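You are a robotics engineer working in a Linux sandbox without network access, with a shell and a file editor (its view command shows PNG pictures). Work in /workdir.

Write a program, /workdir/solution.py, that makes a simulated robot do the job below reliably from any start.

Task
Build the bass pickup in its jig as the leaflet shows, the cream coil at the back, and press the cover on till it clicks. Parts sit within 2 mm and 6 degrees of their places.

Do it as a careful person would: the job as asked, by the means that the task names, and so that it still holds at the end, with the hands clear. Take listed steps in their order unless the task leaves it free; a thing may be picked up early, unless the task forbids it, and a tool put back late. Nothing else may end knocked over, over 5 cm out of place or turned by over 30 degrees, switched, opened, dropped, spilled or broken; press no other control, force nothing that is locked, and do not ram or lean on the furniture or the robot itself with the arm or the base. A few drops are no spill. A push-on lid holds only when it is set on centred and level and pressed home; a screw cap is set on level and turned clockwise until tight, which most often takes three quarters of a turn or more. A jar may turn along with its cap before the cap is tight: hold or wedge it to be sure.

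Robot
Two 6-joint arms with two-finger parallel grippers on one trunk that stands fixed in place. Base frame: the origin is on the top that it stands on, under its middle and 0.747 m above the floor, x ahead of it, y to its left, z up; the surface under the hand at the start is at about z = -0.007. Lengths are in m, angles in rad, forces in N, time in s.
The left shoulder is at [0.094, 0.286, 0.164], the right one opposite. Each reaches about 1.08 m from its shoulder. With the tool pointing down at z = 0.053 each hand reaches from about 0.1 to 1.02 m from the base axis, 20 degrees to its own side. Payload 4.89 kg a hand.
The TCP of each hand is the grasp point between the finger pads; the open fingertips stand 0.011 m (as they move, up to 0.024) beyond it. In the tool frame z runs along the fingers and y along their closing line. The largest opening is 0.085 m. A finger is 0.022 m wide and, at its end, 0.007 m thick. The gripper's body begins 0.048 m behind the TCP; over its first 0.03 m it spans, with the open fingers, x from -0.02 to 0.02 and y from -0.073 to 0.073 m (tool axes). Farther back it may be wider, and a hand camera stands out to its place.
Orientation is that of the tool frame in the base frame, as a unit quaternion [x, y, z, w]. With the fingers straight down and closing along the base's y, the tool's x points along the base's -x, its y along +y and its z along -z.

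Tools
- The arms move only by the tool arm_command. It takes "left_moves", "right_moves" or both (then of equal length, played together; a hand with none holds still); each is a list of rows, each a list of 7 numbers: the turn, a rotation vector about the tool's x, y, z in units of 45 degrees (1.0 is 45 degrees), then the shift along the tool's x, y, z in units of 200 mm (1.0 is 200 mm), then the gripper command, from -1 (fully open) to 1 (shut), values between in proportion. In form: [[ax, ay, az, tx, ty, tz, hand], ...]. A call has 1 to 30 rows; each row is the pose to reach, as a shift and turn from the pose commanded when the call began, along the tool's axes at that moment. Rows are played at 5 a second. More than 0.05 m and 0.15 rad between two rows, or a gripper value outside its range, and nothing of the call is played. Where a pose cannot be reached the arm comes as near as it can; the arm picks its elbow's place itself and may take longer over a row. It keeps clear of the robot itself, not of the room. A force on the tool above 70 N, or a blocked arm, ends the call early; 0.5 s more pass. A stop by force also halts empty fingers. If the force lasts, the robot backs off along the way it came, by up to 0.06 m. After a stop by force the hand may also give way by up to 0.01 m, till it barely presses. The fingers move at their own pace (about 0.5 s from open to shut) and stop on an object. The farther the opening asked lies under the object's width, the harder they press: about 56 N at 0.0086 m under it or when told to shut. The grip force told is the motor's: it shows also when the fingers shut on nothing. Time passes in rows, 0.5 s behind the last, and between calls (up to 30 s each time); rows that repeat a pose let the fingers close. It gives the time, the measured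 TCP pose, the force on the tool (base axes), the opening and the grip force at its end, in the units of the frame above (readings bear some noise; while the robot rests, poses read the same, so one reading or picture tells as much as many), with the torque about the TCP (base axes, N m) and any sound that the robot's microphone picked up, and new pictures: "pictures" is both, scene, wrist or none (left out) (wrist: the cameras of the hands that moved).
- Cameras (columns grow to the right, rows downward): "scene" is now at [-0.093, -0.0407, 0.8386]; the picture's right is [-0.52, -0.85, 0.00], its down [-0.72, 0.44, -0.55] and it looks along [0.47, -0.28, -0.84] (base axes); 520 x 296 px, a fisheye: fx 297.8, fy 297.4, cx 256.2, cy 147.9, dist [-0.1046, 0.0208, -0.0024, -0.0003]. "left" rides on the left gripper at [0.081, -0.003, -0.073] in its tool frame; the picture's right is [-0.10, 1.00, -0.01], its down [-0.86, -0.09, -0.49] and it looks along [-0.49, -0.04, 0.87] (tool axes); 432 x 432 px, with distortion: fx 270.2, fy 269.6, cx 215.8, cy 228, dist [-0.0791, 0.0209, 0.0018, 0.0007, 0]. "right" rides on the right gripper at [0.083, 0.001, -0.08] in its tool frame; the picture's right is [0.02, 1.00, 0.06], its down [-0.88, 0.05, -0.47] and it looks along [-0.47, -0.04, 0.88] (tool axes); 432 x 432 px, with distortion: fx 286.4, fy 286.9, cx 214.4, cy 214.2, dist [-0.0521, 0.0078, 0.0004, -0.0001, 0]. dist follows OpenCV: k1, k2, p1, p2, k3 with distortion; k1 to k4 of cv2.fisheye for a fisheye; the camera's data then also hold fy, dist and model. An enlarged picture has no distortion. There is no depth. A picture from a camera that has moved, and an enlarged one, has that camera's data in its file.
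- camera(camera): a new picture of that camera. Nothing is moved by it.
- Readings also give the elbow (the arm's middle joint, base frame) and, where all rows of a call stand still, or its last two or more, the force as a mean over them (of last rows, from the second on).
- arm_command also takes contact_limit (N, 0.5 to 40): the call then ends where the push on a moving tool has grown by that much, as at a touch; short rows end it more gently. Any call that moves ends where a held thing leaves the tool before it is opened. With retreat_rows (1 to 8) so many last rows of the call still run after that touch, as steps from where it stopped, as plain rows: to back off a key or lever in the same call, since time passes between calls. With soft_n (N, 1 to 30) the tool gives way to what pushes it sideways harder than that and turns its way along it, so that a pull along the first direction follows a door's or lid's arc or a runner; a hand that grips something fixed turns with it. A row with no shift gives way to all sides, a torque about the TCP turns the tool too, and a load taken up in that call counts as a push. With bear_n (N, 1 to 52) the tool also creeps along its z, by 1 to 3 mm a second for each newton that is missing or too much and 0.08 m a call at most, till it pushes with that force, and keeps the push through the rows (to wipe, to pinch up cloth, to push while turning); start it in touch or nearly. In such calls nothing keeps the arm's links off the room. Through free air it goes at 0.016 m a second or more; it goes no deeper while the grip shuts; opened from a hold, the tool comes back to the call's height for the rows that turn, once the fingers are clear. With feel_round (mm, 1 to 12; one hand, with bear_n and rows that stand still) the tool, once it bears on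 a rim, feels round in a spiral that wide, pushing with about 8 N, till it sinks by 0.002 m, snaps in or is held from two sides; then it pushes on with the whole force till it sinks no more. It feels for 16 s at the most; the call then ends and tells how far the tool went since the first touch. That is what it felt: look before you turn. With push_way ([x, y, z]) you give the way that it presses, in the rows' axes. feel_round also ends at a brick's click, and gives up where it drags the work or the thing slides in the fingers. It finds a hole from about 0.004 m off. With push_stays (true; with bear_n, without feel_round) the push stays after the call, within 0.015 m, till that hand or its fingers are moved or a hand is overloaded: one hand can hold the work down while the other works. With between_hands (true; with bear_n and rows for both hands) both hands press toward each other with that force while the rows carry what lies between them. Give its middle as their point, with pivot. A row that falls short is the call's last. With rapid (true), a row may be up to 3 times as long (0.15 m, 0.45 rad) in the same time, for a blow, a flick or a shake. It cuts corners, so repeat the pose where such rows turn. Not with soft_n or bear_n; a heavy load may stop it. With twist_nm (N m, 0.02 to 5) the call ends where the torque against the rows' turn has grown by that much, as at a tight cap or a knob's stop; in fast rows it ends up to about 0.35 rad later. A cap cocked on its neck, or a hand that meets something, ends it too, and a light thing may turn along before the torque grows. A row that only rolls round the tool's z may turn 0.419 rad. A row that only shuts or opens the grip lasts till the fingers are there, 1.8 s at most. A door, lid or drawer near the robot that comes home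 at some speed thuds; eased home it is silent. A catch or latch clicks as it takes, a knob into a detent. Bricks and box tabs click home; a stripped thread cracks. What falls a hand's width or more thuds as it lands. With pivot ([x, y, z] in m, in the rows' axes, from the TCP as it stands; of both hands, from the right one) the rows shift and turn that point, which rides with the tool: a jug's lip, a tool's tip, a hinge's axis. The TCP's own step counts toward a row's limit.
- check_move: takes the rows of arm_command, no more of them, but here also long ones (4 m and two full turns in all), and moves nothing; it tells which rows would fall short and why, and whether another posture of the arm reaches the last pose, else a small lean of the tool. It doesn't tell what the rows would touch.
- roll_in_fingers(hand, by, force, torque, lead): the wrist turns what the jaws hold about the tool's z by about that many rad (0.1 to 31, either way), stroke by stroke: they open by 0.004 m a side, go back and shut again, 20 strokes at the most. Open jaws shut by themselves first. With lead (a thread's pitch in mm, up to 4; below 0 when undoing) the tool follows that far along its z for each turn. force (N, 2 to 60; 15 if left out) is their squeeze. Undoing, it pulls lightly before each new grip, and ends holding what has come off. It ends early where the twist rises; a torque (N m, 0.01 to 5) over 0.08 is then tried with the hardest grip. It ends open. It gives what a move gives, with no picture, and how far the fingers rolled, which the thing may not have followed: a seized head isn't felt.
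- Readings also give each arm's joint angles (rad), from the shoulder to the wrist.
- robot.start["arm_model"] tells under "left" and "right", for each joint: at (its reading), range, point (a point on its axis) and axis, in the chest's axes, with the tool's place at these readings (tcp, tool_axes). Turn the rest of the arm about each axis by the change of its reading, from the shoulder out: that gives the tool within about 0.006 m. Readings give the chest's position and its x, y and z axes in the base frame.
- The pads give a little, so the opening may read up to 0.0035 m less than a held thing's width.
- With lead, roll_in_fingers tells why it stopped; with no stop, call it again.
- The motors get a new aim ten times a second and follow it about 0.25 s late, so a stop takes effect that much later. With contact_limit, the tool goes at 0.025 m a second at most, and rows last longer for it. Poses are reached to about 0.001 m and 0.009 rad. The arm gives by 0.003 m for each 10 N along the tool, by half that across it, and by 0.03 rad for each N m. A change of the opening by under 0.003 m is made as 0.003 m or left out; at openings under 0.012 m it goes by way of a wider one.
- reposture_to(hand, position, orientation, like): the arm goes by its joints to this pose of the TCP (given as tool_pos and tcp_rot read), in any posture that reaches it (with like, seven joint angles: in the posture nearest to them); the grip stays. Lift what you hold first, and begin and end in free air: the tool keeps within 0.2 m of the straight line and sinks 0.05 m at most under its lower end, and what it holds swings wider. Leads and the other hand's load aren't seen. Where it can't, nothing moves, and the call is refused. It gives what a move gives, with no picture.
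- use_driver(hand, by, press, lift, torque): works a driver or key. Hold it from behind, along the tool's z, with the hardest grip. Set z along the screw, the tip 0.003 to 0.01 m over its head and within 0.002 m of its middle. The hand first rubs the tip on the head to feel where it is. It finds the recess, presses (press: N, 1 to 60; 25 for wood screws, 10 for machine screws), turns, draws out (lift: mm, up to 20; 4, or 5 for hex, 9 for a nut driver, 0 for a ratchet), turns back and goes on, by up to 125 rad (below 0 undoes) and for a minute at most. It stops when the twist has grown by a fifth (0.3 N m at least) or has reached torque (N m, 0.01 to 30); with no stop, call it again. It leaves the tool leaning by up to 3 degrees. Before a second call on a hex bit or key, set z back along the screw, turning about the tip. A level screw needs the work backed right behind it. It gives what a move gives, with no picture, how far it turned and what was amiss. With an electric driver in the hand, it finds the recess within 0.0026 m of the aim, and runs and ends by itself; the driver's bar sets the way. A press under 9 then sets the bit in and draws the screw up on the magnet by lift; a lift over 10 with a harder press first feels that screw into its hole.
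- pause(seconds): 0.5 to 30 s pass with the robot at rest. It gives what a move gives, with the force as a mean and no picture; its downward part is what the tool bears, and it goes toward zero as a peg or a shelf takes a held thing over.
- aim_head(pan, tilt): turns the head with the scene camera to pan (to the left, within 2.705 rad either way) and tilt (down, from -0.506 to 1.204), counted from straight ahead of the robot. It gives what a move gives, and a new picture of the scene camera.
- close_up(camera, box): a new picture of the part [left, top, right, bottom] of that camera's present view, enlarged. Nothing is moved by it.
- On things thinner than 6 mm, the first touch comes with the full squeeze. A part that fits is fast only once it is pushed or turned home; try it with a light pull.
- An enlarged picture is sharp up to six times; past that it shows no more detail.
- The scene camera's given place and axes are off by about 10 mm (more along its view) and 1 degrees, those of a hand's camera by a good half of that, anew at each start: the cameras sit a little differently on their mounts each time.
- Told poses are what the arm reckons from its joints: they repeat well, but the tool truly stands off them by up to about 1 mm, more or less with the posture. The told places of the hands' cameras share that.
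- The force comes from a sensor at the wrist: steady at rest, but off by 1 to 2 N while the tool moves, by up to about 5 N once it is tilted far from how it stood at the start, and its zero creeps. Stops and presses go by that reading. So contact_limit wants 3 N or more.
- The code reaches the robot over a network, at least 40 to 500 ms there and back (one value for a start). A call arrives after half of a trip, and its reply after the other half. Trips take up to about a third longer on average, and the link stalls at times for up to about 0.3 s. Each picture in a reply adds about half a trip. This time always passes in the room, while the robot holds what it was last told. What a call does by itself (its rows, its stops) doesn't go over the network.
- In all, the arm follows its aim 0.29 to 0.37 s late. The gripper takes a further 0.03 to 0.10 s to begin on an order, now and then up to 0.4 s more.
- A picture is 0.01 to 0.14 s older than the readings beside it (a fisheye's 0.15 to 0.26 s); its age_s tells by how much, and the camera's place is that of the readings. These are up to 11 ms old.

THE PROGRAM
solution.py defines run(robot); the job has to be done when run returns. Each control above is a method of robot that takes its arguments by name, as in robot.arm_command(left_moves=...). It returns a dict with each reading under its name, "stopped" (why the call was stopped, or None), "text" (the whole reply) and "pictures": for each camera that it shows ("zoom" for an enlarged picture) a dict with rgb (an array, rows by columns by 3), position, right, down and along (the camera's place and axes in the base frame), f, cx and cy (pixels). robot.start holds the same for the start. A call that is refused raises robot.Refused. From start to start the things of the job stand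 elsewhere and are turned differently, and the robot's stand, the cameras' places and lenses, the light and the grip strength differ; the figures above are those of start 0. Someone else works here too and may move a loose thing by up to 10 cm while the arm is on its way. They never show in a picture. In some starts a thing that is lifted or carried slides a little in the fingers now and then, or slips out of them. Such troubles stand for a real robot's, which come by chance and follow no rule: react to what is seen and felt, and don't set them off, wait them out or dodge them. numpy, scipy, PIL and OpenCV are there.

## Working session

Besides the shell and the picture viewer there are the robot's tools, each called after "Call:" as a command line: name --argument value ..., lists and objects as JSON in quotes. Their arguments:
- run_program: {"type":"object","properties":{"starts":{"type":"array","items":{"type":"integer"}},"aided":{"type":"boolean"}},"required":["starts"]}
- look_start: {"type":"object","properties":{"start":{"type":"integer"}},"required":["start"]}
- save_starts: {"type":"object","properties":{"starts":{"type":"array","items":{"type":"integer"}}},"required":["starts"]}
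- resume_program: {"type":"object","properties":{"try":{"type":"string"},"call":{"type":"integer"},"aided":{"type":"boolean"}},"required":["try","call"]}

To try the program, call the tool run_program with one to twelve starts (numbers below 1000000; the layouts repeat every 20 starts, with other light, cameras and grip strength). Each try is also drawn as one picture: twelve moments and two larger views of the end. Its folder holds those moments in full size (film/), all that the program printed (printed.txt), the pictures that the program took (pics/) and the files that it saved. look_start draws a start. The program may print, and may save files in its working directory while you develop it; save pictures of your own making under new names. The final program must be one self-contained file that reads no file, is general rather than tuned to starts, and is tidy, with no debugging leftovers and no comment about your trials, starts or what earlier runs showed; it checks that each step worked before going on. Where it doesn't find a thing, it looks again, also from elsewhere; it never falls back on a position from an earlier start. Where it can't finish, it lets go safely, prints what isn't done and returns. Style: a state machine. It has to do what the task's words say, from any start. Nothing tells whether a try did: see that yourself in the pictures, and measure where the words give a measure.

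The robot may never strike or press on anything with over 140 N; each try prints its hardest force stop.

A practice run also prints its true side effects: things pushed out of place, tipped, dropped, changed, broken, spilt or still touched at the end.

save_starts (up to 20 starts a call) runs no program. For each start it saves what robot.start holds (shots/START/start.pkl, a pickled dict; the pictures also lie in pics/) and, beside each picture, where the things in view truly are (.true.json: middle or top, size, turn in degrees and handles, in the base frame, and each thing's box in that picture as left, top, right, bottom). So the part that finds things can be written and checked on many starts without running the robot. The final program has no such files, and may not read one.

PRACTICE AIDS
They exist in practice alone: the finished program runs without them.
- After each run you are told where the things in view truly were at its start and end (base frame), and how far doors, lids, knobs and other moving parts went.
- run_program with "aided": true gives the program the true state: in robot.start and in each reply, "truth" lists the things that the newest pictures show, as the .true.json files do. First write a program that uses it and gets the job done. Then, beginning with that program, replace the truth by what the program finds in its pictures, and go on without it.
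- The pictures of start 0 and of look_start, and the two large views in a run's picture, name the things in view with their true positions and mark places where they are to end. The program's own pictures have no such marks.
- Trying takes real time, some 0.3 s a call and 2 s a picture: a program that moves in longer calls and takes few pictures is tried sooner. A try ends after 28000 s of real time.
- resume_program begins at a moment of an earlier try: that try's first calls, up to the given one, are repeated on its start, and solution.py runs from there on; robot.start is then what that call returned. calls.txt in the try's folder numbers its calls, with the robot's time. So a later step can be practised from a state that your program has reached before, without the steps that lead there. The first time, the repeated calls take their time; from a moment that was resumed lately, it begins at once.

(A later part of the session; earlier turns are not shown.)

```bash
cd /workdir; cat dev/src/d_bench.py; cat dev/src/c_arm.py
```

```text
# ---------------------------------------------------------------- the kit and the bench

FLAT = np.eye(4)
LYING = turn(y=PI / 2)
LYING_NUDGES = np.array([shift(0, y, z) @ turn(x=yaw) for y, z, yaw in product(range(-3, 4), range(-5, 6), (-0.1, 0, 0.1))])
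ANY_WAY = (5, 5, 5, 0.15, 0.15, 0.15)    # the spread of a part that has fallen
SURE = 0.53    # the agreement at which a hand camera's fit is believed


@dataclass(eq=False)
class Kind:
    """A sort of part and how it is handled."""
    name: str
    shape: Shape
    brightness: tuple    # range of its log brightness against the board's
    redness: tuple       # range of its log red against green
    tint: float          # the most that its log red, green and blue differ
    depth: float         # how far the fingertips reach below its top
    proud: float         # how far its top stands, seated, over what lies under the fingertips
    entry: float         # how high over its seat it first meets the assembly
    guided: float        # below this height over its seat it can only go home
    squeeze: float = 8   # how far under its width the fingers are told to go
    push: float = 5      # the force at which lowering it ends
    wound: bool = False
    snaps: bool = False

    @property
    def is_pole(self):
        return isinstance(self.shape, Pole)

    @property
    def field(self):
        return 60 if self.is_pole else 125

    def has_colour(self, view, pose):
        """Whether it has its colour there. A lying pole mirrors any, and a coil's flank shows the copper."""
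        if is_lying_pole(self.shape, pose):
            return True
        tone = view.tone(self.shape, pose)
        if tone is not None and self.wound and self.shape.edge_on(place(inv(pose) @ view.camera)):
            return tone[0] - tone[1] > 0.25
        return (tone is not None and self.redness[0] < tone[0] - tone[1] < self.redness[1] and np.ptp(tone) < self.tint
                and self.brightness[0] < tone.mean() - view.brightness < self.brightness[1])

    def mark(self, view, pose):
        """How much it looks as if one rested there."""
        mark = agreement([view], self.shape, pose)
        if self.is_pole and not is_lying_pole(self.shape, pose):
            mark += np.clip(shine(view, self.shape, pose), -0.03, 0.25)
        return mark

    def fit(self, views, guesses):
        """The fallen thing that several views show near one of the guessed poses, marked mostly by the worst view."""
        def mark(pose):
            marks = [self.mark(view, pose) * self.has_colour(view, pose) for view in views]
            return (np.mean(marks) + min(marks)) / 2

        poses = [refine(views, self.shape, best_fit(views, self.shape, guesses, ANY_WAY, 2)[0], ANY_WAY)]
        if self.is_pole:
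            level = tidied(self.shape, poses[0])
            nudges = LYING_NUDGES if is_lying_pole(self.shape, level) else [FLAT]
            guesses = [shift(z=z) @ level @ nudge for z, nudge in product(range(-3, 4), nudges)]
            poses.append(best_fit(views, self.shape, [level] + guesses, level_spread(level, 1), 3)[0])
        pose = poses[0] if mark(poses[0]) > mark(poses[-1]) + 0.1 else poses[-1]
        return Thing(self, tidied(self.shape, pose), mark(pose), fallen=True)


@dataclass(eq=False)
class Thing:
    kind: Kind
    pose: np.ndarray
    mark: float
    likely: bool = True
    fallen: bool = False

    @property
    def upright(self):
        return self.pose[2, 2] > 0.7

    @property
    def askew(self):
        return self.pose[2, 2] < 0.9998 and not self.kind.is_pole


@dataclass(eq=False)
class Step:
    """A part to be put into a seat, given in the jig's frame or in that of the step that holds it."""
    name: str
    kind: Kind
    offset: np.ndarray
    holder: object = None
    done: bool = False

    @property
    def seat(self):
        return self.holder.seat @ self.offset if self.holder else self.offset


def leaflet_steps(scale):
    coil = coil_shape(scale)
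    magnet = Kind("magnet", magnet_shape(scale), brightness=(-3, 0.15), redness=(-0.3, 0.3), tint=0.3,
                  depth=5.5, proud=7, entry=7.1, guided=2, squeeze=13, push=4)
    cream = Kind("cream coil", coil, brightness=(-0.15, 3), redness=(-0.3, 0.35), tint=0.6,
                 depth=7, proud=13, entry=5.8, guided=2, wound=True)
    black = Kind("black coil", coil, brightness=(-3, -0.05), redness=(-0.3, 0.35), tint=0.45,
                 depth=4.1, proud=0, entry=13, guided=5.1, wound=True)
    pole = Kind("pole", Pole(scale), brightness=(-0.7, 3), redness=(-0.2, 0.2), tint=0.28,
                depth=9, proud=3.8, entry=20, guided=15, push=8)
    cover = Kind("cover", cover_shape(scale), brightness=(-3, 3), redness=(0.35, 3), tint=3,
                 depth=11, proud=22, entry=20, guided=4, squeeze=6, snaps=True)
    steps = [Step("magnet", magnet, shift(z=magnet.shape.half[2]))]
    coil_height = SADDLE_TOP * scale + coil.half[2]
    coils = [Step(kind.name, kind, shift(0, side * 11.27 * scale, coil_height)) for kind, side in ((cream, 1), (black, -1))]
    poles = [Step(f"pole {number} of the {holder.name}", pole, shift(x * scale, 0, pole.shape.half[2] - coil_height), holder)
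             for holder in coils for number, x in enumerate(POLE_PLACES, 1)]
    return steps + coils + poles + [Step("cover", cover, shift(z=cover.shape.half[2]))]


class Bench:
    """What is known of the kit's board, of the assembly in the jig and of the parts that lie about."""

    def __init__(self, pose, scale):
        self.pose = self.jig = pose
        self.scale = scale
        self.steps = leaflet_steps(scale)
        self.loose = []
        table = BOARD_TOP - 11.7
        self.fixtures = scale * blocks_of(
            (-2000, 2000, -2000, 2000, table - 200, table),
            (-303, 303, -114, 197, table, BOARD_TOP),
            (103.6, 264.6, -57.6, 37.2, table, BOARD_TOP + 7),
            *[(x - 3, x + 3, -80, -52, table, BOARD_TOP + 6.6) for x in (-204.3, -155)])
        self.rack_holes = scale * np.array(list(product(127.2 + 37.9 * np.arange(4), (-38.6, 18.2))))
        leaning = pose @ shift(0, 205 * scale, table * scale) @ turn(x=-0.45)
        self.leaflet = leaning, blocks_of((-300, 300, 0, 200, 0, 305))
        self.refresh()

    def refresh(self):
        """Joins the jig and all that is seated in it into one shape."""
        self.assembly = shape = jig_shape(self.scale)
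        for step in self.steps:
            if step.done:
                part = step.kind.shape
                shape.blocks = np.vstack([shape.blocks, part.blocks + place(step.seat) + [[0.3], [-0.3]]])
                if not step.kind.is_pole:
                    edges = np.hstack([apply(step.seat, part.edges[:, :3]), part.edges[:, 3:]])
                    shape.edges = np.vstack([shape.edges, edges])
        self.solids = np.vstack([self.fixtures, shape.blocks])

    @property
    def screens(self):
        """What may hide a loose part from a camera."""
        return [(self.jig, self.assembly.blocks), (self.pose, self.fixtures[2:3] - [[0, 0, 0], [0, 0, 1]])]

    @property
    def board_top(self):
        return self.pose[2, 3] + BOARD_TOP * self.scale

    def ground(self, points):
        """The height of the highest fixed thing under each point."""
        local = apply(inv(self.pose), points)[:, None, :2]
        under = ((local >= self.solids[:, 0, :2]) & (local <= self.solids[:, 1, :2])).all(axis=2)
        return self.pose[2, 3] + np.where(under, self.solids[:, 1, 2], -np.inf).max(axis=1)

    def settle(self, shape, pose, eye):
        """Slides a pose along the line of sight to where the shape rests on what is under it."""
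        sight = (place(pose) - eye) / (pose[2, 3] - eye[2])
        feet = apply(pose, np.linspace(-0.8, 0.8, 17)[:, None] * shape.half * (shape.half == shape.half.max()))
        bottom = pose[2, 3] - shape.rise(pose)
        levels = np.unique(self.solids[:, 1, 2]) + self.pose[2, 3]
        level = max(level for level in levels if self.ground(feet + sight * (level - bottom)).max() > level - 0.01)
        sunk = apply(inv(self.pose), place(pose) + sight * (self.board_top - bottom))
        if isinstance(shape, Pole) and pose[2, 2] > 0.95 and norm(self.rack_holes - sunk[:2], axis=1).min() < 4:
            level = self.board_top
        return shift(*sight * (level - bottom)) @ pose

    def is_taken(self, seen, things=(), view=None):
        """Whether a sighting lies within a seated part or one of these things, or is but such a pole's gleam in the view."""
        top = place(seen.pose) + (0, 0, seen.kind.shape.rise(seen.pose))
        for owner in *things, *(Thing(step.kind, self.jig @ step.seat, 1) for step in self.steps if step.done):
            points = [place(seen.pose) + (0, 0, 2)]
            if view and owner.kind.is_pole and seen.kind.is_pole and seen.upright:
                sight = top - place(view.camera)
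                points.append(top + sight * (owner.pose[2, 3] + owner.kind.shape.rise(owner.pose) - top[2]) / sight[2])
            if block_distance(apply(inv(owner.pose), points), owner.kind.shape.blocks).min() < 2.5:
                return True
        return False

    def sightings(self, views, kind, middle, reach, count):
        """Where parts of a kind seem to rest in an area, the likeliest first."""
        shape, found = kind.shape, []
        for rest in (FLAT, LYING) if kind.is_pole else (FLAT,):
            yaws = np.arange(0, PI, 0.06) if not kind.is_pole else [0] if rest is FLAT else np.arange(0, PI, 0.13)
            cell = 1.2 if not kind.is_pole else 0.7 if rest is FLAT else 1.0
            centre = np.add(middle, (0, 0, shape.rise(rest)))
            tried = 0
            for guess in scan(views, shape, rest, centre, reach, cell, yaws, 10 * count):
                view = central_view(views, guess)
                if tried < count and kind.has_colour(view, guess):
                    tried += 1
                    guess = self.settle(shape, guess, place(view.camera))
                    pose = refine([view], shape, guess, level_spread(guess))
                    if rest is LYING:
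                        pose, _ = best_fit([view], shape, [guess, *guess @ LYING_NUDGES], level_spread(guess), 2)
                    found.append(Thing(kind, pose, kind.mark(view, pose)))
        return sorted(found, key=lambda thing: -thing.mark)

    def fallen(self, views, kind, middle, reach):
        """Fits of a part in any attitude that all the views agree on, leaving out the known things."""
        shape, others = kind.shape, [thing for thing in self.loose if thing.likely]
        for view in views:
            level = [thing.pose for thing in self.sightings([view], kind, middle, reach, 12)]
            rough = [pose for pose in rummage(view, shape, middle, reach, 8000) if kind.has_colour(view, pose)]
            rough = [refine([view], shape, pose, ANY_WAY, (3, 2, 1, 0.6)) for pose in distinct(shape, rough, 4, 250)]
            rough = [pose for pose in level + rough if not self.is_taken(Thing(kind, pose, 0), others)]
            for pose in distinct(shape, sorted(rough, key=lambda pose: -kind.mark(view, pose)), 3, 20):
                fit = kind.fit(views, along_sight(pose, view, np.r_[0, -0.12:0.12:0.004]))
                gaps = self.distances(apply(fit.pose, shape.edges[:, :3]))
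                if gaps.min() < 6 and np.quantile(gaps, 0.1) > -3 - 4 * kind.is_pole and not self.is_taken(fit, others):
                    yield fit

    def distances(self, points, ignored=None):
        """How far each point is from everything but one thing."""
        solids = [(self.pose, self.solids), self.leaflet]
        solids += [(thing.pose, thing.kind.shape.blocks) for thing in self.loose if thing.likely and thing is not ignored]
        return np.min([block_distance(apply(inv(frame), points), blocks) for frame, blocks in solids], axis=0)

    def clearance(self, arm, pose, opening, ignored=None):
        """How far a hand in this pose stays from everything but one thing."""
        balls = np.vstack([np.pad(apply(pose, finger_points(opening)), ((0, 0), (0, 1))), arm.balls(pose)])
        return (self.distances(balls[:, :3], ignored) - balls[:, 3]).min()

    def free_spots(self, radius):
        """Places on the bare board with nothing within the radius."""
        ring = np.vstack([circle(0, 0, share * radius, 16)[:, :3] for share in (0.3, 0.65, 1)])
        for x, y in product(range(-270, 271, 30), range(-80, 161, 30)):
            spot = self.pose @ shift(x, y, BOARD_TOP * self.scale)
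            if np.allclose(self.ground(apply(spot, ring)), self.board_top) and all(
                    block_distance(place(inv(thing.pose) @ spot)[None], thing.kind.shape.blocks)[0] > radius
                    for thing in self.loose):
                yield spot


def tidied(shape, pose):
    """A pose without a tilt that is too slight to be told. A pole is taken to stand under its top end or to lie level."""
    if not isinstance(shape, Pole):
        return levelled(pose) if shape.rise(pose) < shape.half[2] + 1 else pose
    axis = pose[:3, 2] * np.copysign(1, pose[2, 2])
    if axis[2] > 0.75:
        return shift(*place(pose) + shape.half[2] * (axis - (0, 0, 1)))
    return shift(*place(pose)) @ turn(z=np.arctan2(axis[1], axis[0])) @ LYING


def along_sight(pose, view, shares):
    """The pose moved along the line of sight by these shares of its distance."""
    return [shift(*share * (place(pose) - place(view.camera))) @ pose for share in shares]


def level_spread(pose, rise=0.1):
    """A spread that leaves a thing free to slide and to turn about the vertical, but not to tilt."""
    upward = np.abs(pose[2, :3]) > 0.7
    return np.r_[np.where(upward, rise, 3), np.where(upward, 0.1, 0.002)]


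# ---------------------------------------------------------------- arms

WRIST_BACK, WRIST_LINK, SHOULDER_OFFSET = 242, 100, 133
MOST_ROLL = 2.85
WIDE_OPEN = 85.0
SCATTER = 0.3    # of where a move ends about its aim
PARK_HEIGHT, PARK_RADIUS, PARK_BEARING = 360, 430, 2.0


def fingertip(opening):
    """How far the fingertips stand beyond the TCP."""
    return np.interp(opening, (0, 9, 20.5, 35, 50.6, 68, 85), (24.15, 24.45, 24.65, 23.6, 21.15, 17.1, 11.1))


def hand_blocks(opening):
    """What of the hand hides things from its camera, in the tool frame."""
    tip, inner = fingertip(opening), opening / 2 - 0.3
    spans = [(-38, 38, -75, 75, -140, -50)]
    for side in SIGNS:
        spans += [(-12, 12, side * inner, side * (inner + 9), tip - 38, tip + 0.7),
                  (-14, 14, side * (inner + 2), side * (inner + 22), tip - 50, tip - 18),
                  (-20, 20, side * (inner + 5), side * 75, -80, tip - 42)]
    return blocks_of(*spans)


def finger_points(opening):
    """Points all over the fingers but for their last few mm, which may come close to the ground."""
    tip = fingertip(opening)
    return np.array([(x, side * (opening / 2 + y), tip - back)
                     for back, thickness in ((3, 7.5), (6, 12), (13, 12.5), (20, 13), (30, 18), (42, 28))
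                     for x, y, side in product(np.linspace(-11, 11, 5), (0, thickness / 2, thickness), SIGNS)])


HAND_BALLS = np.array([(0, -52, -55, 24), (0, 52, -55, 24), (0, 0, -95, 44), (0, 0, -135, 48), (0, 0, -190, 50),
                       (0, 0, -WRIST_BACK, 65), (85, 0, -90, 36)], float)


class Arm:
    """One arm with its gripper and hand camera."""

    def __init__(self, robot, side):
        self.robot, self.side = robot, side
        self.outward = 1 if side == "left" else -1
        self.base = (np.array(robot.start["arm_model"][side]["point"][0]) + robot.start["chest position"]) * 1000
        self.clicked = False           # whether a click has been heard
        self.read(robot.start)
        self.aim = self.pose           # the commanded pose, which the rows of a call start from
        self.doubt = SCATTER ** 2      # the variance of its place
        self.width = WIDE_OPEN
        self.lens = robot.start["pictures"][side]
        self.mount = inv(self.pose) @ camera_pose(self.lens)
        self.correction = np.eye(4)
        self.calibrated = False
        self.jig_height = None

    def read(self, reply):
        rotation = Rotation.from_quat(reply[f"{self.side}_tcp_rot"]).as_matrix()
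        self.pose = pose_of(np.array(reply[f"{self.side}_tool_pos"]) * 1000, rotation)
        self.opening = reply[f"{self.side}_opening"] * 1000
        self.clicked |= any(sound in str(reply.get("heard")) for sound in ("snap", "click"))

    def pan(self, pose):
        """The bearing of the plane that the arm folds in."""
        x, y, _ = apply(pose, (0, 0, -WRIST_BACK)) - self.base
        return np.arctan2(y, x) + self.outward * np.arcsin(min(SHOULDER_OFFSET / np.hypot(x, y), 1))

    def roll(self, pose):
        """About how far the last joint is turned from the middle of its range."""
        return wrap(heading(pose) - self.pan(pose))

    def may_reach(self, pose):
        """A quick test of the last joint's range and of the nearness to the arm's own base."""
        return abs(self.roll(pose)) < MOST_ROLL and norm((apply(pose, (0, 0, -WRIST_BACK)) - self.base)[:2]) > 220

    def balls(self, pose):
        """Balls (x, y, z, radius) that enclose the hand's body, its camera and the wrist."""
        pan = self.pan(pose)
        across = np.array([-np.sin(pan), np.cos(pan), 0])
        back = np.cross(across, pose[:3, 2])
        knee = apply(pose, (0, 0, -WRIST_BACK)) + WRIST_LINK * back / norm(back)
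        return np.vstack([np.c_[apply(pose, HAND_BALLS[:, :3]), HAND_BALLS[:, 3]],
                          (*knee, 70), (*knee + self.outward * SHOULDER_OFFSET * across, 70)])

    def path(self, goals, stride):
        """Poses on straight lines through the goals, turning the way that the last joint can go."""
        poses = [self.aim]
        for goal in goals:
            start = poses[-1]
            first, last = (self.pan(end) + self.roll(end) for end in (start, goal))
            level = turn(z=-first) @ start
            tilt = pose_step(inv(level) @ turn(z=-last) @ goal)[3:]
            way = place(goal) - place(start)
            count = int(max(norm(way) / stride, (abs(last - first) + norm(tilt)) / 0.14)) + 1
            for share in np.arange(1, count + 1) / count:
                rotation = turn(z=first + share * (last - first)) @ level @ turn(*share * tilt)
                poses.append(pose_of(place(start) + share * way, rotation))
        return poses[1:]

    def rows(self, poses):
        steps = [pose_step(inv(self.aim) @ pose) for pose in poses]
        grip = float(np.clip(1 - 2 * self.width / WIDE_OPEN, -1, 1))
        return {f"{self.side}_moves": [np.r_[step[3:] / (PI / 4), step[:3] / 200, grip].tolist() for step in steps]}

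    def command(self, poses, **options):
        """Plays one call; tells whether it ran to its end."""
        reply = self.robot.arm_command(**self.rows(poses), **options)
        self.read(reply)
        note('  cmd', self.side[0], len(poses), place(self.pose), 'err', pose_step(inv(poses[-1]) @ self.pose) * MR, 'F', reply[self.side + '_force'], 'open', self.opening, reply[self.side + '_gripper_force'], options or '', reply['stopped'] or '', reply.get('heard') or '', 't', reply['time_s'])  # DEV
        self.follow(poses, reply["stopped"])
        return not reply["stopped"]

    def follow(self, poses, stopped):
        """Keeps track of the commanded pose, weighing what was asked against what is measured."""
        goal, way = poses[-1], place(poses[-1]) - place(self.aim)
        if stopped:
            goal = min(poses, key=lambda pose: norm(place(pose) - place(self.pose)))
            goal = shift(*way * (way @ (place(self.pose) - place(goal))) / (way @ way + 1e-9)) @ goal
        miss, turned = pose_step(inv(goal) @ self.pose), norm(pose_step(inv(self.aim) @ goal)[3:])
        if norm(miss[:3]) > 2.5 or norm(miss[3:]) > 0.025:
            goal, self.doubt = self.pose, SCATTER ** 2
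        elif norm(way) > 1:
            self.doubt += (0.002 * norm(way)) ** 2 + 0.001
            gain = self.doubt / (self.doubt + SCATTER ** 2)
            goal = goal @ step_pose(np.r_[gain * miss[:3], 0.1 * (turned > 0.02) * miss[3:]])
            self.doubt *= 1 - gain
        self.aim = goal

    def move(self, *goals, stride=40, **options):
        """Goes through the goals; tells whether nothing stopped it."""
        poses = self.path(goals, stride)
        return all(self.command(poses[i:i + 20], **options) for i in range(0, len(poses), 20))

    def reach(self, *goals, stride=40):
        """Moves through free air; tells whether the tool got to the last goal."""
        self.move(*goals, stride=stride)
        miss = pose_step(inv(goals[-1]) @ self.pose)
        return norm(miss[:3]) < 5 and norm(miss[3:]) < 0.05

    def can_reach(self, *goals):
        poses = self.path(goals, 40)
        picks = np.unique(np.linspace(0, len(poses) - 1, 30).round().astype(int))
        try:
            return "every row is in reach" in self.robot.check_move(**self.rows([poses[i] for i in picks]))["text"]
        except self.robot.Refused:
            return False

    def grip(self, width):
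        self.width = width
        self.command([self.aim] * 3)

    def rise_to(self, z, stride=40):
        return self.pose[2, 3] >= z or self.move(at_height(self.aim, z), stride=stride)

    def swing(self, x, y):
        """Goes round its own base, high over everything, to above a place."""
        self.rise_to(PARK_HEIGHT)
        ends = [place(self.pose)[:2] - self.base[:2], (x, y) - self.base[:2]]
        radii = np.linspace(*(norm(end) for end in ends), 9)
        bearings = np.linspace(*(np.arctan2(end[1], end[0]) for end in ends), 9)
        rolls = np.linspace(self.roll(self.pose), 0, 9)
        goals = []
        for radius, bearing, roll in list(zip(radii, bearings, rolls))[1:]:
            spot = shift(*self.base[:2], PARK_HEIGHT) @ shift(radius * np.cos(bearing), radius * np.sin(bearing))
            goals.append(spot @ turn(z=self.pan(spot @ DOWN) + roll) @ DOWN)
        return self.move(*goals, stride=48)

    def park(self):
        bearing = self.outward * PARK_BEARING
        return self.swing(*self.base[:2] + PARK_RADIUS * np.array([np.cos(bearing), np.sin(bearing)]))

    def look(self, point, field, screens=()):
        """An enlarged view of so many mm round a point."""
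        box = zoom_box(self.lens, apply(inv(self.pose @ self.mount @ self.correction), point), field)
        picture = self.robot.close_up(camera=self.side, box=box)["pictures"]["zoom"]
        View.last_call = self.robot.calls  # DEV
        return View(picture, self.correction, [(self.pose, hand_blocks(self.opening)), *screens])
```

```bash
cd /workdir; cat dev/src/a_geo.py dev/src/b_vision.py; cat dev/build.py dev/x5.py
```

```text
"""Builds the bass pickup in its jig: magnet, cream coil, black coil, eight poles, cover.

The head camera tells roughly where things lie. The hand cameras, calibrated on the jig, measure
each part by fitting its edges: before the grasp, in the fingers and in its seat.
Lengths are in mm and angles in rad. A pose is a 4 x 4 matrix, in the base frame unless told.
"""
from collections import Counter
from contextlib import suppress
from dataclasses import dataclass
from itertools import product

import cv2
import numpy as np
from numpy.linalg import inv, norm
from scipy import fft, ndimage
from scipy.optimize import least_squares
from scipy.spatial.transform import Rotation

PI = np.pi
SIGNS = (-1, 1)


# ---------------------------------------------------------------- poses

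def shift(x=0.0, y=0.0, z=0.0):
    pose = np.eye(4)
    pose[:3, 3] = x, y, z
    return pose


def turn(x=0.0, y=0.0, z=0.0):
    pose = np.eye(4)
    pose[:3, :3] = cv2.Rodrigues(np.array([x, y, z], float))[0]
    return pose


def pose_of(place, rotation):
    pose = shift(*place)
    pose[:3, :3] = rotation[:3, :3]
    return pose


def step_pose(step):
    """The pose of six numbers: a shift and a rotation vector."""
    return pose_of(step[:3], turn(*step[3:]))


def pose_step(pose):
    return np.r_[pose[:3, 3], Rotation.from_matrix(pose[:3, :3]).as_rotvec()]


def apply(pose, points):
    return np.asarray(points) @ pose[:3, :3].T + pose[:3, 3]


def place(pose):
    return pose[:3, 3]


def apart(first, second):
    """The distance between two poses, seen from above."""
    return norm(first[:2, 3] - second[:2, 3])


def at_height(pose, z):
    return shift(z=z - pose[2, 3]) @ pose


def heading(pose):
    """The turn of a pose about the vertical, told by its y axis."""
    return np.arctan2(-pose[0, 1], pose[1, 1])


def levelled(pose):
    return shift(*place(pose)) @ turn(z=heading(pose))


def wrap(angle):
    return (angle + PI) % (2 * PI) - PI


DOWN = turn(y=PI)


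# ---------------------------------------------------------------- shapes

def segment(start, end, density=2.2):
    """Edge samples along a line, as rows of point and tangent."""
    start, way = np.array(start, float), np.subtract(end, start)
    count = max(2, round(density * np.sqrt(norm(way))))
    shares = (np.arange(count)[:, None] + 1) / (count + 1)
    return np.hstack([start + shares * way, np.tile(way / norm(way), (count, 1))])


def rectangle(x0, x1, y0, y1, z):
    corners = [(x0, y0, z), (x1, y0, z), (x1, y1, z), (x0, y1, z)]
    return np.vstack([segment(corners[i - 1], corners[i]) for i in range(4)])


def circle(x, z, radius, count):
    angles = (np.arange(count) + 0.5) * 2 * PI / count
    cos, sin, zero = np.cos(angles), np.sin(angles), np.zeros(count)
    return np.c_[x + radius * cos, radius * sin, z + zero, -sin, cos, zero]


def cuboid(x, y, z):
    """The twelve edges of a block with these half sizes."""
    uprights = [segment((a * x, b * y, -z), (a * x, b * y, z)) for a, b in product(SIGNS, SIGNS)]
    return [rectangle(-x, x, -y, y, z), rectangle(-x, x, -y, y, -z), *uprights]


def blocks_of(*spans):
    """Blocks as low and high corners, from spans (x0, x1, y0, y1, z0, z1)."""
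    return np.sort(np.array(spans, float).reshape(-1, 3, 2), axis=2).transpose(0, 2, 1)


def hidden(points, eye, blocks):
    """Which points have one of the blocks between them and the eye."""
    rays = (eye - points)[:, None] + 1e-9
    low = (blocks[:, 0] + 0.05 - points[:, None]) / rays
    high = (blocks[:, 1] - 0.05 - points[:, None]) / rays
    enter, leave = np.minimum(low, high).max(axis=2), np.maximum(low, high).min(axis=2)
    return ((enter < leave) & (leave > 0)).any(axis=1)


def block_distance(points, blocks):
    """Each point's distance from the nearest block, negative inside one."""
    beyond = np.maximum(blocks[:, 0] - points[:, None], points[:, None] - blocks[:, 1])
    return (norm(np.maximum(beyond, 0), axis=2) + np.minimum(beyond.max(axis=2), 0)).min(axis=1)


class Shape:
    """A rigid thing's edges, the blocks that fill it, and spots that show its colour."""

    def __init__(self, scale, edges, blocks, spots, bevel=0.0, relief=5.0):
        self.edges = np.vstack(edges) * [scale, scale, scale, 1, 1, 1]
        self.blocks = blocks * scale
        self.spots = np.array(spots, float) * scale
        self.half = self.blocks[0, 1] + bevel    # rounded edges make it look smaller than it is
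        self.relief = relief                     # how deep its plan reaches below its top

    def edge_on(self, eye):
        """Whether its top is seen at a grazing angle from a point of the shape's own frame."""
        return abs(eye[2]) - self.half[2] < 0.4 * norm(eye)

    def within_rim(self, points):
        return (np.abs(points[:, :2]) < self.half[:2] - 1).all(axis=1)

    def outline(self, eye):
        """The edges that show to the eye."""
        crowded = self.within_rim(self.edges) & self.edge_on(eye)
        return self.edges[~(crowded | hidden(self.edges[:, :3], eye, self.blocks))]

    def shown_spots(self, eye):
        """Those on its top, or on its flank if it is seen edge-on."""
        spots = self.spots[self.within_rim(self.spots) != self.edge_on(eye)]
        return spots[~hidden(spots, eye, self.blocks)]

    def rise(self, pose):
        """How far it reaches above and below its middle in this pose."""
        return np.abs(pose[2, :3]) @ self.half

    def plan(self, rest):
        """The uppermost edges of the shape as it rests, and their height over its middle."""
        edges = self.outline(rest[2, :3] * 1e4)
        points, tangents = apply(rest, edges[:, :3]), apply(rest, edges[:, 3:])
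        level = np.abs(tangents[:, 2]) < 0.9
        keep = level & (points[:, 2] > points[level, 2].max() - self.relief)
        return points[keep], tangents[keep], np.median(points[keep, 2])

    def attitudes(self):
        """The tilts against the line of sight that it may have after a fall."""
        return [turn(y=pitch) @ turn(x=roll) for pitch, roll in product(np.arange(-4, 5) * 0.2, np.arange(-12, 13) * 0.16)]


class Pole(Shape):
    """A steel rod along its z axis, chamfered at both ends."""

    def __init__(self, scale):
        rings = [circle(0, end * z, radius, 24) for end in SIGNS for z, radius in ((12, 3.53), (10.9, 4.5))]
        spots = list(product((-1.5, 0, 1.5), (-1.5, 0, 1.5), (-12, 12)))
        super().__init__(scale, rings, blocks_of((-4.5, 4.5, -4.5, 4.5, -12, 12)), spots)

    def outline(self, eye):
        radius, end = self.half[0], self.half[2] - 1
        points, off_axis = self.edges[:, :3], norm(eye[:2])
        near_end = np.sign(points[:, 2]) * (eye[2] - points[:, 2]) > 0
        near_side = points[:, :2] @ eye[:2] > radius ** 2
        past_chamfer = (np.abs(points[:, 2]) < end + 0.5) | (off_axis > 1.5 * abs(eye[2]))
        edges = [self.edges[near_end | (near_side & past_chamfer)][::1 + (off_axis > abs(eye[2]))]]
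        if off_axis > 0.15 * abs(eye[2]):
            for side in SIGNS:
                angle = np.arctan2(eye[1], eye[0]) + side * np.arccos(radius / max(off_axis, radius))
                x, y = radius * np.cos(angle), radius * np.sin(angle)
                edges.append(segment((x, y, -end), (x, y, end), 5.5 * off_axis / norm(eye)))
        return np.vstack(edges)

    def plan(self, rest):
        """Lying, it shows streaks of light all along."""
        if rest[2, 2] > 0.7:
            return super().plan(rest)
        radius, _, half = self.half
        lines = [segment((1 - half, y, 0), (half - 1, y, 0)) for y in np.linspace(-radius, radius, 7)]
        lines += [segment((end * half, -radius, 0), (end * half, radius, 0), 5) for end in SIGNS]
        return *np.hsplit(np.vstack(lines), 2), 0.0

    def attitudes(self):
        return [turn(y=pitch) for pitch in np.arange(-1.5, 1.6, 0.2)]


def is_lying_pole(shape, pose):
    return isinstance(shape, Pole) and abs(pose[2, 2]) < 0.7


def magnet_shape(scale):
    x, y, z = 35.67, 5.46, 3.42
    spots = [(u, *spot) for u in range(-30, 31, 10) for spot in ((0, z), (0, -z), (y, 0), (-y, 0))]
    return Shape(scale, cuboid(x, y, z), blocks_of((-x, x, -y, y, -z, z)), spots, bevel=0.2)


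def coil_shape(scale):
    x, y, z = 40.62, 10.55, 6.5
    edges = cuboid(x, y, z)
    for face in SIGNS:
        edges.append(rectangle(-x, x, -y, y, face * (z - 1.5)))
        edges += [circle(u, face * z, 4.77, 16) for u in POLE_PLACES]
        edges += [circle(end * 36.5, face * z, 1.66, 6) for end in SIGNS]
    spots = [(u, side * v, w) for u, side, (v, w) in product(range(-36, 37, 18), SIGNS, ((6, z), (6, -z), (y, 0)))]
    return Shape(scale, edges, blocks_of((-x, x, -y, y, -z, z)), spots)


def cover_shape(scale):
    x, y, z = 44.33, 25.1, 11.8
    slots = [rectangle(-32.6, 32.6, side * 5.6, side * 17.0, z) for side in SIGNS]
    spots = [(u, *spot) for u in range(-30, 31, 15) for spot in ((0, z), (21, z), (-21, z), (y, 0), (-y, 0))]
    return Shape(scale, cuboid(x, y, z) + slots, blocks_of((-x, x, -y, y, -z, z)), spots)


def jig_shape(scale):
    """The jig with the base plate in it. Origin: the plate's top; y points to the back."""
    edges = [rectangle(-x, x, -y, y, z) for x, y, z in
             ((49.5, 27.8, 1), (57.3, 35.6, 1), (57.3, 35.6, -3.3), (65.9, 44.1, -3.3), (65.9, 44.1, BOARD_TOP))]
    spans = [(-65.9, 65.9, -44.1, 44.1, BOARD_TOP, -3.3), (-49.5, 49.5, -27.8, 27.8, -4, 0)]
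    for a in SIGNS:
        spans += [(a * 49.5, a * 57.3, -35.6, 35.6, -4, 1), (-57.3, 57.3, a * 27.8, a * 35.6, -4, 1),
                  (a * 36.6, a * 41.1, -7, 7, 0, SADDLE_TOP)]
        for z in (0, SADDLE_TOP):
            edges += [segment((a * x, -y, z), (a * x, y, z)) for x, y in ((36.6, 6.4), (41.1, 21.66))]
        for b in SIGNS:
            spans.append((a * 33, a * 41.1, b * 6.4, b * 21.66, 0, SADDLE_TOP))
            corners = [(a * x, b * y) for x, y in ((36.6, 6.4), (33, 6.4), (33, 21.66), (41.1, 21.66))]
            for i, z in product(range(3), (0, SADDLE_TOP)):
                edges.append(segment((*corners[i], z), (*corners[i + 1], z)))
    return Shape(scale, edges, blocks_of(*spans), [(45.5, y, 1) for y in (12, 15, 18)], relief=12.0)


POLE_PLACES = (-27, -9, 9, 27)
SADDLE_TOP = 7.07
BOARD_TOP = -13.9


# ---------------------------------------------------------------- pictures and edge fitting

def camera_pose(picture):
    axes = np.array([picture["right"], picture["down"], picture["along"]]).T
    return pose_of(np.array(picture["position"]) * 1000, Rotation.from_matrix(axes).as_matrix())


def zoom_box(picture, point, field):
    """The square of a camera's plain picture that shows so many mm round a point of the camera's frame."""
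    lens = np.array([[picture["f"], 0, picture["cx"]], [0, picture.get("fy", picture["f"]), picture["cy"]], [0, 0, 1]])
    project = cv2.fisheye.projectPoints if picture.get("model") == "fisheye" else cv2.projectPoints
    distortion = np.array(picture.get("dist", np.zeros(4)), float)
    middle = project(point.reshape(1, 1, 3), np.zeros(3), np.zeros(3), lens, distortion)[0].ravel()
    size = np.array(picture["rgb"].shape[1::-1])
    half = int(min(picture["f"] * field / 2 / norm(point), size.min() / 2))
    middle = np.clip(middle, half, size - half).astype(int)
    return [int(value) for value in (*(middle - half), *(middle + half))]


def sample(image, pixels):
    pixels = pixels.astype(np.float32)
    return cv2.remap(image, pixels[..., 0], pixels[..., 1], cv2.INTER_LINEAR, borderMode=cv2.BORDER_REPLICATE)


def edge_field(image, valid=None):
    """Per pixel the cosine and sine of twice the gradient's angle, faded out where there is only grain."""
    gx, gy = cv2.Sobel(image, -1, 1, 0), cv2.Sobel(image, -1, 0, 1)
    xx, yy, xy = (np.einsum("ijk,ijk->ij", a, b) for a, b in ((gx, gx), (gy, gy), (gx, gy)))
    energy = xx + yy
    grain = 4 * np.median(energy if valid is None else energy[valid]) + 1e-4
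    return np.dstack([xx - yy, 2 * xy]) / (energy + grain)[..., None]


def doubled(normals):
    return np.stack([normals[..., 0] ** 2 - normals[..., 1] ** 2, 2 * normals[..., 0] * normals[..., 1]], axis=-1)


class View:
    """An enlarged picture with its camera, and the things (pose, blocks) known to stand in its way."""

    def __init__(self, picture, correction, screens=()):
        self.told = camera_pose(picture)
        self.camera = self.told @ correction
        self.focal, self.middle = picture["f"], np.array([picture["cx"], picture["cy"]])
        self.image = cv2.GaussianBlur(np.log(picture["rgb"].astype(np.float32) + 25), (0, 0), 0.8)
        self.field = edge_field(self.image)
        tones = self.image[::4, ::4].reshape(-1, 3)
        greenest = tones[np.argsort(tones[:, 0] - tones[:, 1])[:len(tones) // 8]]
        self.brightness = np.median(greenest.mean(axis=1))    # that of the board, if it shows
        self.screens = list(screens)
        self.call = getattr(View, 'last_call', 0)  # DEV

    def project(self, points):
        local = apply(inv(self.camera), points)
        return local[..., :2] / np.maximum(local[..., 2:], 1) * self.focal + self.middle

    def frames(self, pixels):
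        return ((pixels > 3) & (pixels < np.array(self.image.shape[1::-1]) - 4)).all(axis=-1)

    def shows(self, points):
        shown = self.frames(self.project(points))
        for pose, blocks in self.screens:
            shown &= ~hidden(apply(inv(pose), points), place(inv(pose) @ self.camera), blocks)
        return shown

    def pixels_per_mm(self, pose):
        return self.focal / max((inv(self.camera) @ pose)[2, 3], 1)

    def outline(self, shape, pose):
        edges = shape.outline(place(inv(pose) @ self.camera))
        return edges[self.shows(apply(pose, edges[:, :3]))]

    def trace(self, edges, poses):
        """The pixels and normals of edge samples, for one pose or a stack of them."""
        axes, origins = np.swapaxes(poses[..., :3, :3], -1, -2), poses[..., None, :3, 3]
        pixels = self.project(edges[:, :3] @ axes + origins)
        along = self.project((edges[:, :3] + 0.1 * edges[:, 3:]) @ axes + origins) - pixels
        return pixels, along[..., ::-1] * [-1, 1] / (norm(along, axis=-1, keepdims=True) + 1e-9)

    def nearest_edges(self, pixels, normals, reach):
        """How far along each normal the likeliest edge lies, and how clear it is (0 to 1)."""
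        steps = np.arange(-np.ceil(reach) - 1, np.ceil(reach) + 1.1, 0.5)
        lines = pixels[:, None] + steps[:, None] * normals[:, None]
        sideways = (normals[:, ::-1] * [1, -1])[:, None]
        profile = sum(sample(self.image, lines + k * sideways) for k in (-1.5, 0, 1.5))
        slope = norm(profile[:, 2:] - profile[:, :-2], axis=2)
        before, here, after = slope[:, :-2], slope[:, 1:-1], slope[:, 2:]
        merit = ((here > before) & (here >= after)) * here * np.exp(-(steps[2:-2] / reach) ** 2)
        best = np.arange(len(pixels)), merit.argmax(axis=1)
        bend = np.minimum(before[best] - 2 * here[best] + after[best], -1e-9)
        offsets = steps[2:-2][best[1]] + np.clip(0.25 * (before[best] - after[best]) / bend, -0.5, 0.5)
        found = sample(self.field, (pixels + offsets[:, None] * normals)[None])[0]
        return offsets, np.maximum((found * doubled(normals)).sum(axis=1), 0) * (merit[best] > 0)

    def tone(self, shape, pose):
        """A thing's colour as the logarithm of red, green and blue; None if it doesn't show."""
        spots = apply(pose, shape.shown_spots(place(inv(pose) @ self.camera)))
        spots = spots[self.shows(spots)]
        return np.median(sample(self.image, self.project(spots)[None])[0], axis=0) if len(spots) else None


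def central_view(views, pose):
    return min(views, key=lambda view: np.abs(view.project(place(pose)) - len(view.image) / 2).max())


def shine(view, pole, pose):
    """By how much a standing pole's upper face outshines its rim all round, as it does for the head camera."""
    rings = np.array([apply(pose, circle(0, pole.half[2], radius, 16)[:, :3]) for radius in (0.5, 2.2, 4.2, 5.5)])
    tones = sample(view.image, view.project(rings)).mean(axis=2)
    return np.sort(tones[:2].min(axis=0) - tones[2:].min(axis=0))[2]


def streak(view, poses):
    """For a stack of poses of a lying pole, by how much the light along it outshines its flanks and its ends."""
    eye = place(inv(poses[0]) @ view.camera)
    section = ((0, -6), (1, -4.3), (4, -2), (4.5, 0), (4, 2), (1, 4.3), (0, 6))
    points = [(x, y, z) for z in (-14.5, -12.5, -9, -4.5, 0, 4.5, 9, 12.5, 14.5) for x, y in section]
    points = apply(turn(z=np.arctan2(eye[1], eye[0])), points) @ np.swapaxes(poses[:, :3, :3], 1, 2) + poses[:, None, :3, 3]
    tones = sample(view.image, view.project(points)).min(axis=2).reshape(len(poses), -1, len(section))
    light = tones[..., 2:-2].max(axis=2)
    flanks = [light[:, 2:-2] - tones[:, 2:-2, rim].min(axis=2) for rim in ([0, 1], [-1, -2])]
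    ends = [light[:, inner] - tones[:, rim].max(axis=2).min(axis=1) for inner, rim in ((2, [0, 1]), (-3, [-1, -2]))]
    return np.min([np.sort(np.hstack(flanks))[:, 2], *ends], axis=0)


def outlines(views, shape, pose):
    """The views that show a fair share of a thing, each with the edges that it shows."""
    pairs = [(view, view.outline(shape, pose)) for view in views]
    least = 36 if is_lying_pole(shape, pose) else max(20, 0.08 * len(shape.edges))
    return [(view, edges) for view, edges in pairs if len(edges) >= least]


def agreement(views, shape, pose):
    """The share of a thing's edges that the pictures bear out (0 to 1). A lying pole's streak counts too."""
    marks = []
    for view, edges in outlines(views, shape, pose):
        slack = max(0.8, 0.25 * view.pixels_per_mm(pose))
        offsets, clearness = view.nearest_edges(*view.trace(edges, pose), 2 * slack)
        matches = clearness * np.exp(-0.5 * (offsets / slack) ** 2)
        if is_lying_pole(shape, pose):
            matches = 0.5 * matches + np.clip(1.5 * streak(view, pose[None]), 0, 0.45)
        marks.extend(matches)
    return float(np.mean(marks)) if marks else 0.0


def refine(views, shape, pose, spread, reaches=(1.5, 1.0, 0.6, 0.4), prior=None):
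    """Draws a pose onto the pictures' edges. The spread tells how far it may be from the prior, in its own axes."""
    prior, stiffness = pose if prior is None else prior, np.diag(1 / np.square(spread))
    for reach in reaches:
        slopes, misses, weights, widths = [], [], [], []
        for view, edges in outlines(views, shape, pose):
            pixels, normals = view.trace(edges, pose)
            span = max(2.0, reach * view.pixels_per_mm(pose))
            offsets, clearness = view.nearest_edges(pixels, normals, span)
            nudged = np.array([view.project(apply(pose, edges[:, :3] + 0.01 * axis)) for axis in np.eye(3)])
            gains = ((nudged - pixels) * normals).sum(axis=2).T / 0.01
            slopes.extend(np.hstack([gains, np.cross(edges[:, :3], gains)]))
            misses.extend(offsets)
            weights.extend(clearness)
            widths.extend([span / 4] * len(edges))
        if not slopes:
            break
        slopes, step, drift = np.array(slopes), np.zeros(6), pose_step(inv(prior) @ pose)
        for _ in range(6):
            weighted = slopes.T * (weights / (1 + ((misses - slopes @ step) / widths) ** 2))
            step = np.linalg.solve(weighted @ slopes + stiffness, weighted @ misses - stiffness @ drift)
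        pose = pose @ step_pose(step)
    return pose


def best_fit(views, shape, guesses, spread, tries=6, prior=None):
    """Refines the likeliest of many guessed poses; gives the best pose and its agreement."""
    guesses = np.array(guesses)
    marks = np.zeros(len(guesses))
    for view, edges in outlines(views, shape, guesses[0]):
        pixels, normals = view.trace(edges, guesses)
        field = cv2.GaussianBlur(view.field, (0, 0), max(0.7, 0.5 * view.pixels_per_mm(guesses[0])))
        marks += ((sample(field, pixels) * doubled(normals)).sum(axis=2) * view.frames(pixels)).mean(axis=1)
        if is_lying_pole(shape, guesses[0]):
            marks += 2 * streak(view, guesses)
    starts = distinct(shape, guesses[np.r_[0, np.argsort(-marks)]], 1.5, 1 + tries)
    poses = [refine(views, shape, start, spread, prior=prior) for start in starts]
    return max(((pose, agreement(views, shape, pose)) for pose in poses), key=lambda fit: fit[1])


def field_spectrum(field):
    return fft.fft2(cv2.GaussianBlur(field, (0, 0), 0.7).view(np.complex64)[..., 0])


def correlate(spectrum, points, tangents, yaw):
    """How well edges, given along rows and columns and turned by the yaw, match a field at each of its cells."""
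    cells = np.round(apply(turn(z=yaw), points)[:, :2]).astype(int) % spectrum.shape
    pattern = np.zeros(spectrum.shape, np.complex64)
    np.add.at(pattern, tuple(cells.T), np.exp(-2j * (np.arctan2(tangents[:, 1], tangents[:, 0]) + yaw)))
    return fft.ifft2(spectrum * fft.fft2(pattern).conj()).real / len(points)


def scan(views, shape, rest, middle, reach, cell, yaws, count):
    """Slides a resting shape's plan over a level area; gives the poses where it matches best."""
    points, tangents, lift = shape.plan(rest)
    margin = norm(points[:, :2], axis=1).max() + 2
    size = [fft.next_fast_len(int(2 * (half + margin) / cell)) for half in np.broadcast_to(reach, 2)]
    offsets = (np.moveaxis(np.indices(size), 0, -1) - np.array(size) / 2) * cell
    plane = np.dstack([offsets, np.full(size, lift)]) + middle
    field = np.zeros((*size, 2), np.float32)
    for view in views:
        pixels = view.project(plane)
        valid = view.frames(pixels)
        if valid.any():
            blur = 0.35 * cell * view.pixels_per_mm(shift(*middle))
            field[valid] = edge_field(sample(cv2.GaussianBlur(view.image, (0, 0), blur), pixels), valid)[valid]
    spectrum = field_spectrum(field)
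    best, best_yaw = np.full(size, -1.0), np.zeros(size)
    for yaw in yaws:
        marks = correlate(spectrum, points / cell, tangents, yaw)
        best_yaw[marks > best] = yaw
        best = np.maximum(best, marks)
    best[(np.abs(offsets) > reach).any(axis=2)] = -1
    peaks = np.argwhere((best == ndimage.maximum_filter(best, int(6 / cell) | 1)) & (best > 0.15))
    peaks = sorted(map(tuple, peaks), key=lambda peak: -best[peak])[:count]
    return [shift(*middle) @ shift(*offsets[peak]) @ turn(z=best_yaw[peak]) @ rest for peak in peaks]


def rummage(view, shape, middle, reach, count):
    """Slides a shape's outline over a view in every attitude; gives the poses where it matches best."""
    eye, cell = place(view.camera), 0.6 + shape.half.max() / 40
    distance = norm(eye - middle)
    sight = pose_of(eye, Rotation.align_vectors(eye - middle, (0, 0, 1))[0].as_matrix())
    size = fft.next_fast_len(int(2 * (reach + shape.half.max()) / cell))
    offsets = (np.moveaxis(np.indices((size, size)), 0, -1) - size / 2) * cell
    pixels = view.project(apply(sight, np.dstack([offsets, np.full((size, size), -distance)])))
    image = cv2.GaussianBlur(view.image, (0, 0), 0.35 * cell * view.focal / distance)
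    spectrum = field_spectrum(edge_field(sample(image, pixels), view.frames(pixels)) * view.frames(pixels)[..., None])
    wedges = np.flatnonzero(norm(offsets, axis=2) < reach)
    offsets = offsets.reshape(-1, 2)
    wedges, found = np.array_split(wedges[np.argsort(np.arctan2(*offsets[wedges].T))], 6), []
    for depth, attitude in product(distance * np.array([0.94, 1, 1.06]), shape.attitudes()):
        pose = shift(z=-depth) @ attitude
        edges = shape.outline(place(inv(pose)))
        near, far = (apply(pose, edges[:, :3] + step * edges[:, 3:]) for step in (0, 0.1))
        points, ahead = (-distance / cell * ends / ends[:, 2:] for ends in (near, far))
        for yaw in np.arange(0, PI, 1.8 * cell / shape.half.max()):
            marks = correlate(spectrum, points, ahead - points, yaw).ravel()
            found += [(marks[peak], peak, yaw, pose) for peak in (wedge[marks[wedge].argmax()] for wedge in wedges)]
    bearings = np.arctan(offsets / distance)
    return [sight @ turn(bearings[peak, 1], -bearings[peak, 0]) @ turn(z=yaw) @ pose
            for _, peak, yaw, pose in sorted(found, key=lambda match: -match[0])[:count]]


def distinct(shape, poses, distance, count):
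    """The first so many of the poses that differ from each other by at least the distance."""
    poses, picks = np.array(poses), []
    corners = np.array(list(product(*shape.blocks[0].T, [1])))
    while len(poses) and len(picks) < count:
        picks.append(poses[0])
        poses = poses[norm((poses - poses[0]) @ corners.T, axis=1).max(axis=1) > distance]
    return picks
import sys,glob,os
d=os.path.dirname(os.path.abspath(__file__))
src=''.join(open(f).read() for f in sorted(glob.glob(d+'/src/[a-z]_*.py')))
if 'final' in sys.argv:
    src=''.join(l for l in src.splitlines(True) if not l.rstrip().endswith('# DEV'))
else:
    src+='''

MR = np.array([1, 1, 1, 1e3, 1e3, 1e3])
np.set_printoptions(precision=2, suppress=True, linewidth=200, legacy='1.25')
class Counting:
    def __init__(s, robot): s.robot, s.calls, s.start, s.Refused = robot, 0, robot.start, robot.Refused
    def __getattr__(s, name):
        def call(**kw):
            r = getattr(s.robot, name)(**kw); s.calls += 1; Counting.n = s.calls
            return r
        return call
def keep(tag, view, shape, scale, pose, mark):
    import pickle
    if not isinstance(shape, str): shape = (shape.edges, shape.blocks)
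    with open('fits.pkl', 'ab') as f:
        pickle.dump(dict(tag=tag, call=view.call, camera=view.camera, screens=view.screens, shape=shape, scale=scale, pose=pose, mark=mark), f)
def note(*a):
    with open('dev.log', 'a') as f:
        print(getattr(Counting, 'n', 0), *[round(float(x), 2) if isinstance(x, (float, np.floating)) else x for x in a], file=f)
'''
    if len(sys.argv)>1: src+=open(sys.argv[1]).read()
open(d+'/../solution.py','w').write(src)
compile(src,'solution.py','exec'); print(len(src.splitlines()),'lines')

class Clumsy(Job):
    rng=None; drops=Counter()
    def carry(self):
        arm,b,t=self.arm,self.bench,self.target
        if self.rng is None: self.rng=np.random.default_rng(int(abs(arm.correction[0,3])*1000))
        self.drops[self.step]+=1
        if self.drops[self.step]>1:
            return Job.carry(self)
        g=self.tool_for_seat(t.kind.entry+14); g=at_height(g,max(g[2,3],arm.pose[2,3]))
        back=place(arm.pose)-place(g); back[2]=0; back/=norm(back); d=self.rng.choice([3,8,15,25,40,60,80])
        g=shift(*back*d)@g
        arm.move(shift(*back*12)@g,stride=25)
        if self.holding():
            arm.width=self.width+12; arm.move(g,stride=5)
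        note('  INJECTED',d)
        return self.dropped
def run(robot):
    Clumsy(Counting(robot)).run()
```

```bash
cd /workdir/dev; cat t4.py; (time python t4.py) 2>&1 | tail -40; python build.py x5.py
```

```text
from common import *
J=pickle.load(open('J.pkl','rb'))
ims=[]
def note(*a): pass
import common; common.note=note
for run in [f'007_start{s}' for s in J]+['014_start4','014_start22','014_start26','014_start28','013_start1']:
    fs=sorted(glob.glob(f'../runs/{run}/pics/*zoom.png'),key=lambda f:int(os.path.basename(f).split('_')[0]))
    fs=fs[:6] if '013' in run else fs[-6:]
    vs=[View(load(f),np.eye(4)) for f in fs]
    r,m=find_jig(vs,np.array([300,0,20]),(280,400),np.arange(0,PI,.06)); r=back_side_first(vs,r)
    j=Job.__new__(Job); j.bench=b=Bench(levelled(r),1.0); j.misses=[]; j.head_correction=inv(vs[0].told)@b.pose@inv(r)@vs[0].told
    t0=time.time(); j.catalogue(vs); P=[t for t in b.loose if t.kind.is_pole]
    print(run,'%.0fs'%(time.time()-t0),[round(t.mark,2) for t in b.loose if not t.kind.is_pole],' '.join('%.2f%s'%(t.mark,'' if t.upright else 'L') for t in P))
    row=[overlay(central_view(vs,t.pose),t.kind.shape,t.pose,70,50,'%d%s'%(t.mark*100,'' if t.upright else 'L'),False) for t in P]
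    ims+=row+[row[0]*0]*(10-len(row))
sheet(ims,20)
007_start0 8s [0.84, 0.63, 0.7, 0.67] 0.86 0.78 0.77 0.77 0.73 0.72 0.67 0.67 0.46
007_start1 8s [0.92, 0.75, 0.73, 0.76] 0.82 0.80 0.77 0.74 0.73 0.72 0.70 0.69L
007_start2 8s [0.93, 0.76, 0.76, 0.72] 0.82 0.78 0.74 0.74 0.73 0.71 0.70 0.69
007_start3 8s [0.88, 0.73, 0.74, 0.72] 0.80 0.75 0.75 0.72 0.71 0.70 0.55 0.40
007_start4 7s [0.87, 0.72, 0.75, 0.76] 0.86 0.85 0.81 0.80 0.77 0.75 0.75 0.73
007_start5 8s [0.9, 0.71, 0.71, 0.75] 0.89 0.78 0.75 0.75 0.74 0.71 0.71 0.55
007_start6 8s [0.93, 0.74, 0.73, 0.72] 0.74 0.74 0.72 0.72 0.70 0.70 0.69 0.63 0.46L
007_start7 8s [0.93, 0.71, 0.72, 0.74] 0.80 0.78 0.75 0.72 0.70 0.70 0.70 0.66
007_start8 8s [0.93, 0.59, 0.72, 0.77] 0.85 0.79 0.77 0.77 0.74 0.73 0.68 0.68
007_start9 8s [0.94, 0.7, 0.72, 0.75] 0.81 0.80 0.79 0.79 0.77 0.76 0.71 0.68
007_start20 7s [0.86, 0.77, 0.39, 0.62] 0.75 0.75 0.74 0.74 0.73 0.73 0.65 0.64
007_start21 7s [0.9, 0.78, 0.72, 0.68] 0.84 0.82 0.82 0.81 0.80 0.75 0.74 0.69
014_start4 7s [0.87, 0.7, 0.75, 0.69] 0.85 0.81 0.80 0.77L 0.73 0.72L 0.66 0.65L
014_start22 8s [0.92, 0.7, 0.75, 0.67] 0.83 0.82 0.80 0.79 0.74L 0.73 0.72L 0.67L
014_start26 8s [0.93, 0.69, 0.74, 0.75] 0.80 0.80 0.76 0.75 0.71L 0.70L 0.66L 0.64L 0.47
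014_start28 8s [0.93, 0.72, 0.73, 0.84] 0.85 0.81 0.79 0.78 0.78 0.71L 0.64L 0.40
013_start1 8s [0.9, 0.74, 0.74, 0.67] 0.87 0.81 0.77 0.77 0.76 0.76L 0.74 0.72

real	2m57.211s
user	2m55.246s
sys	0m2.923s
1772 lines
```

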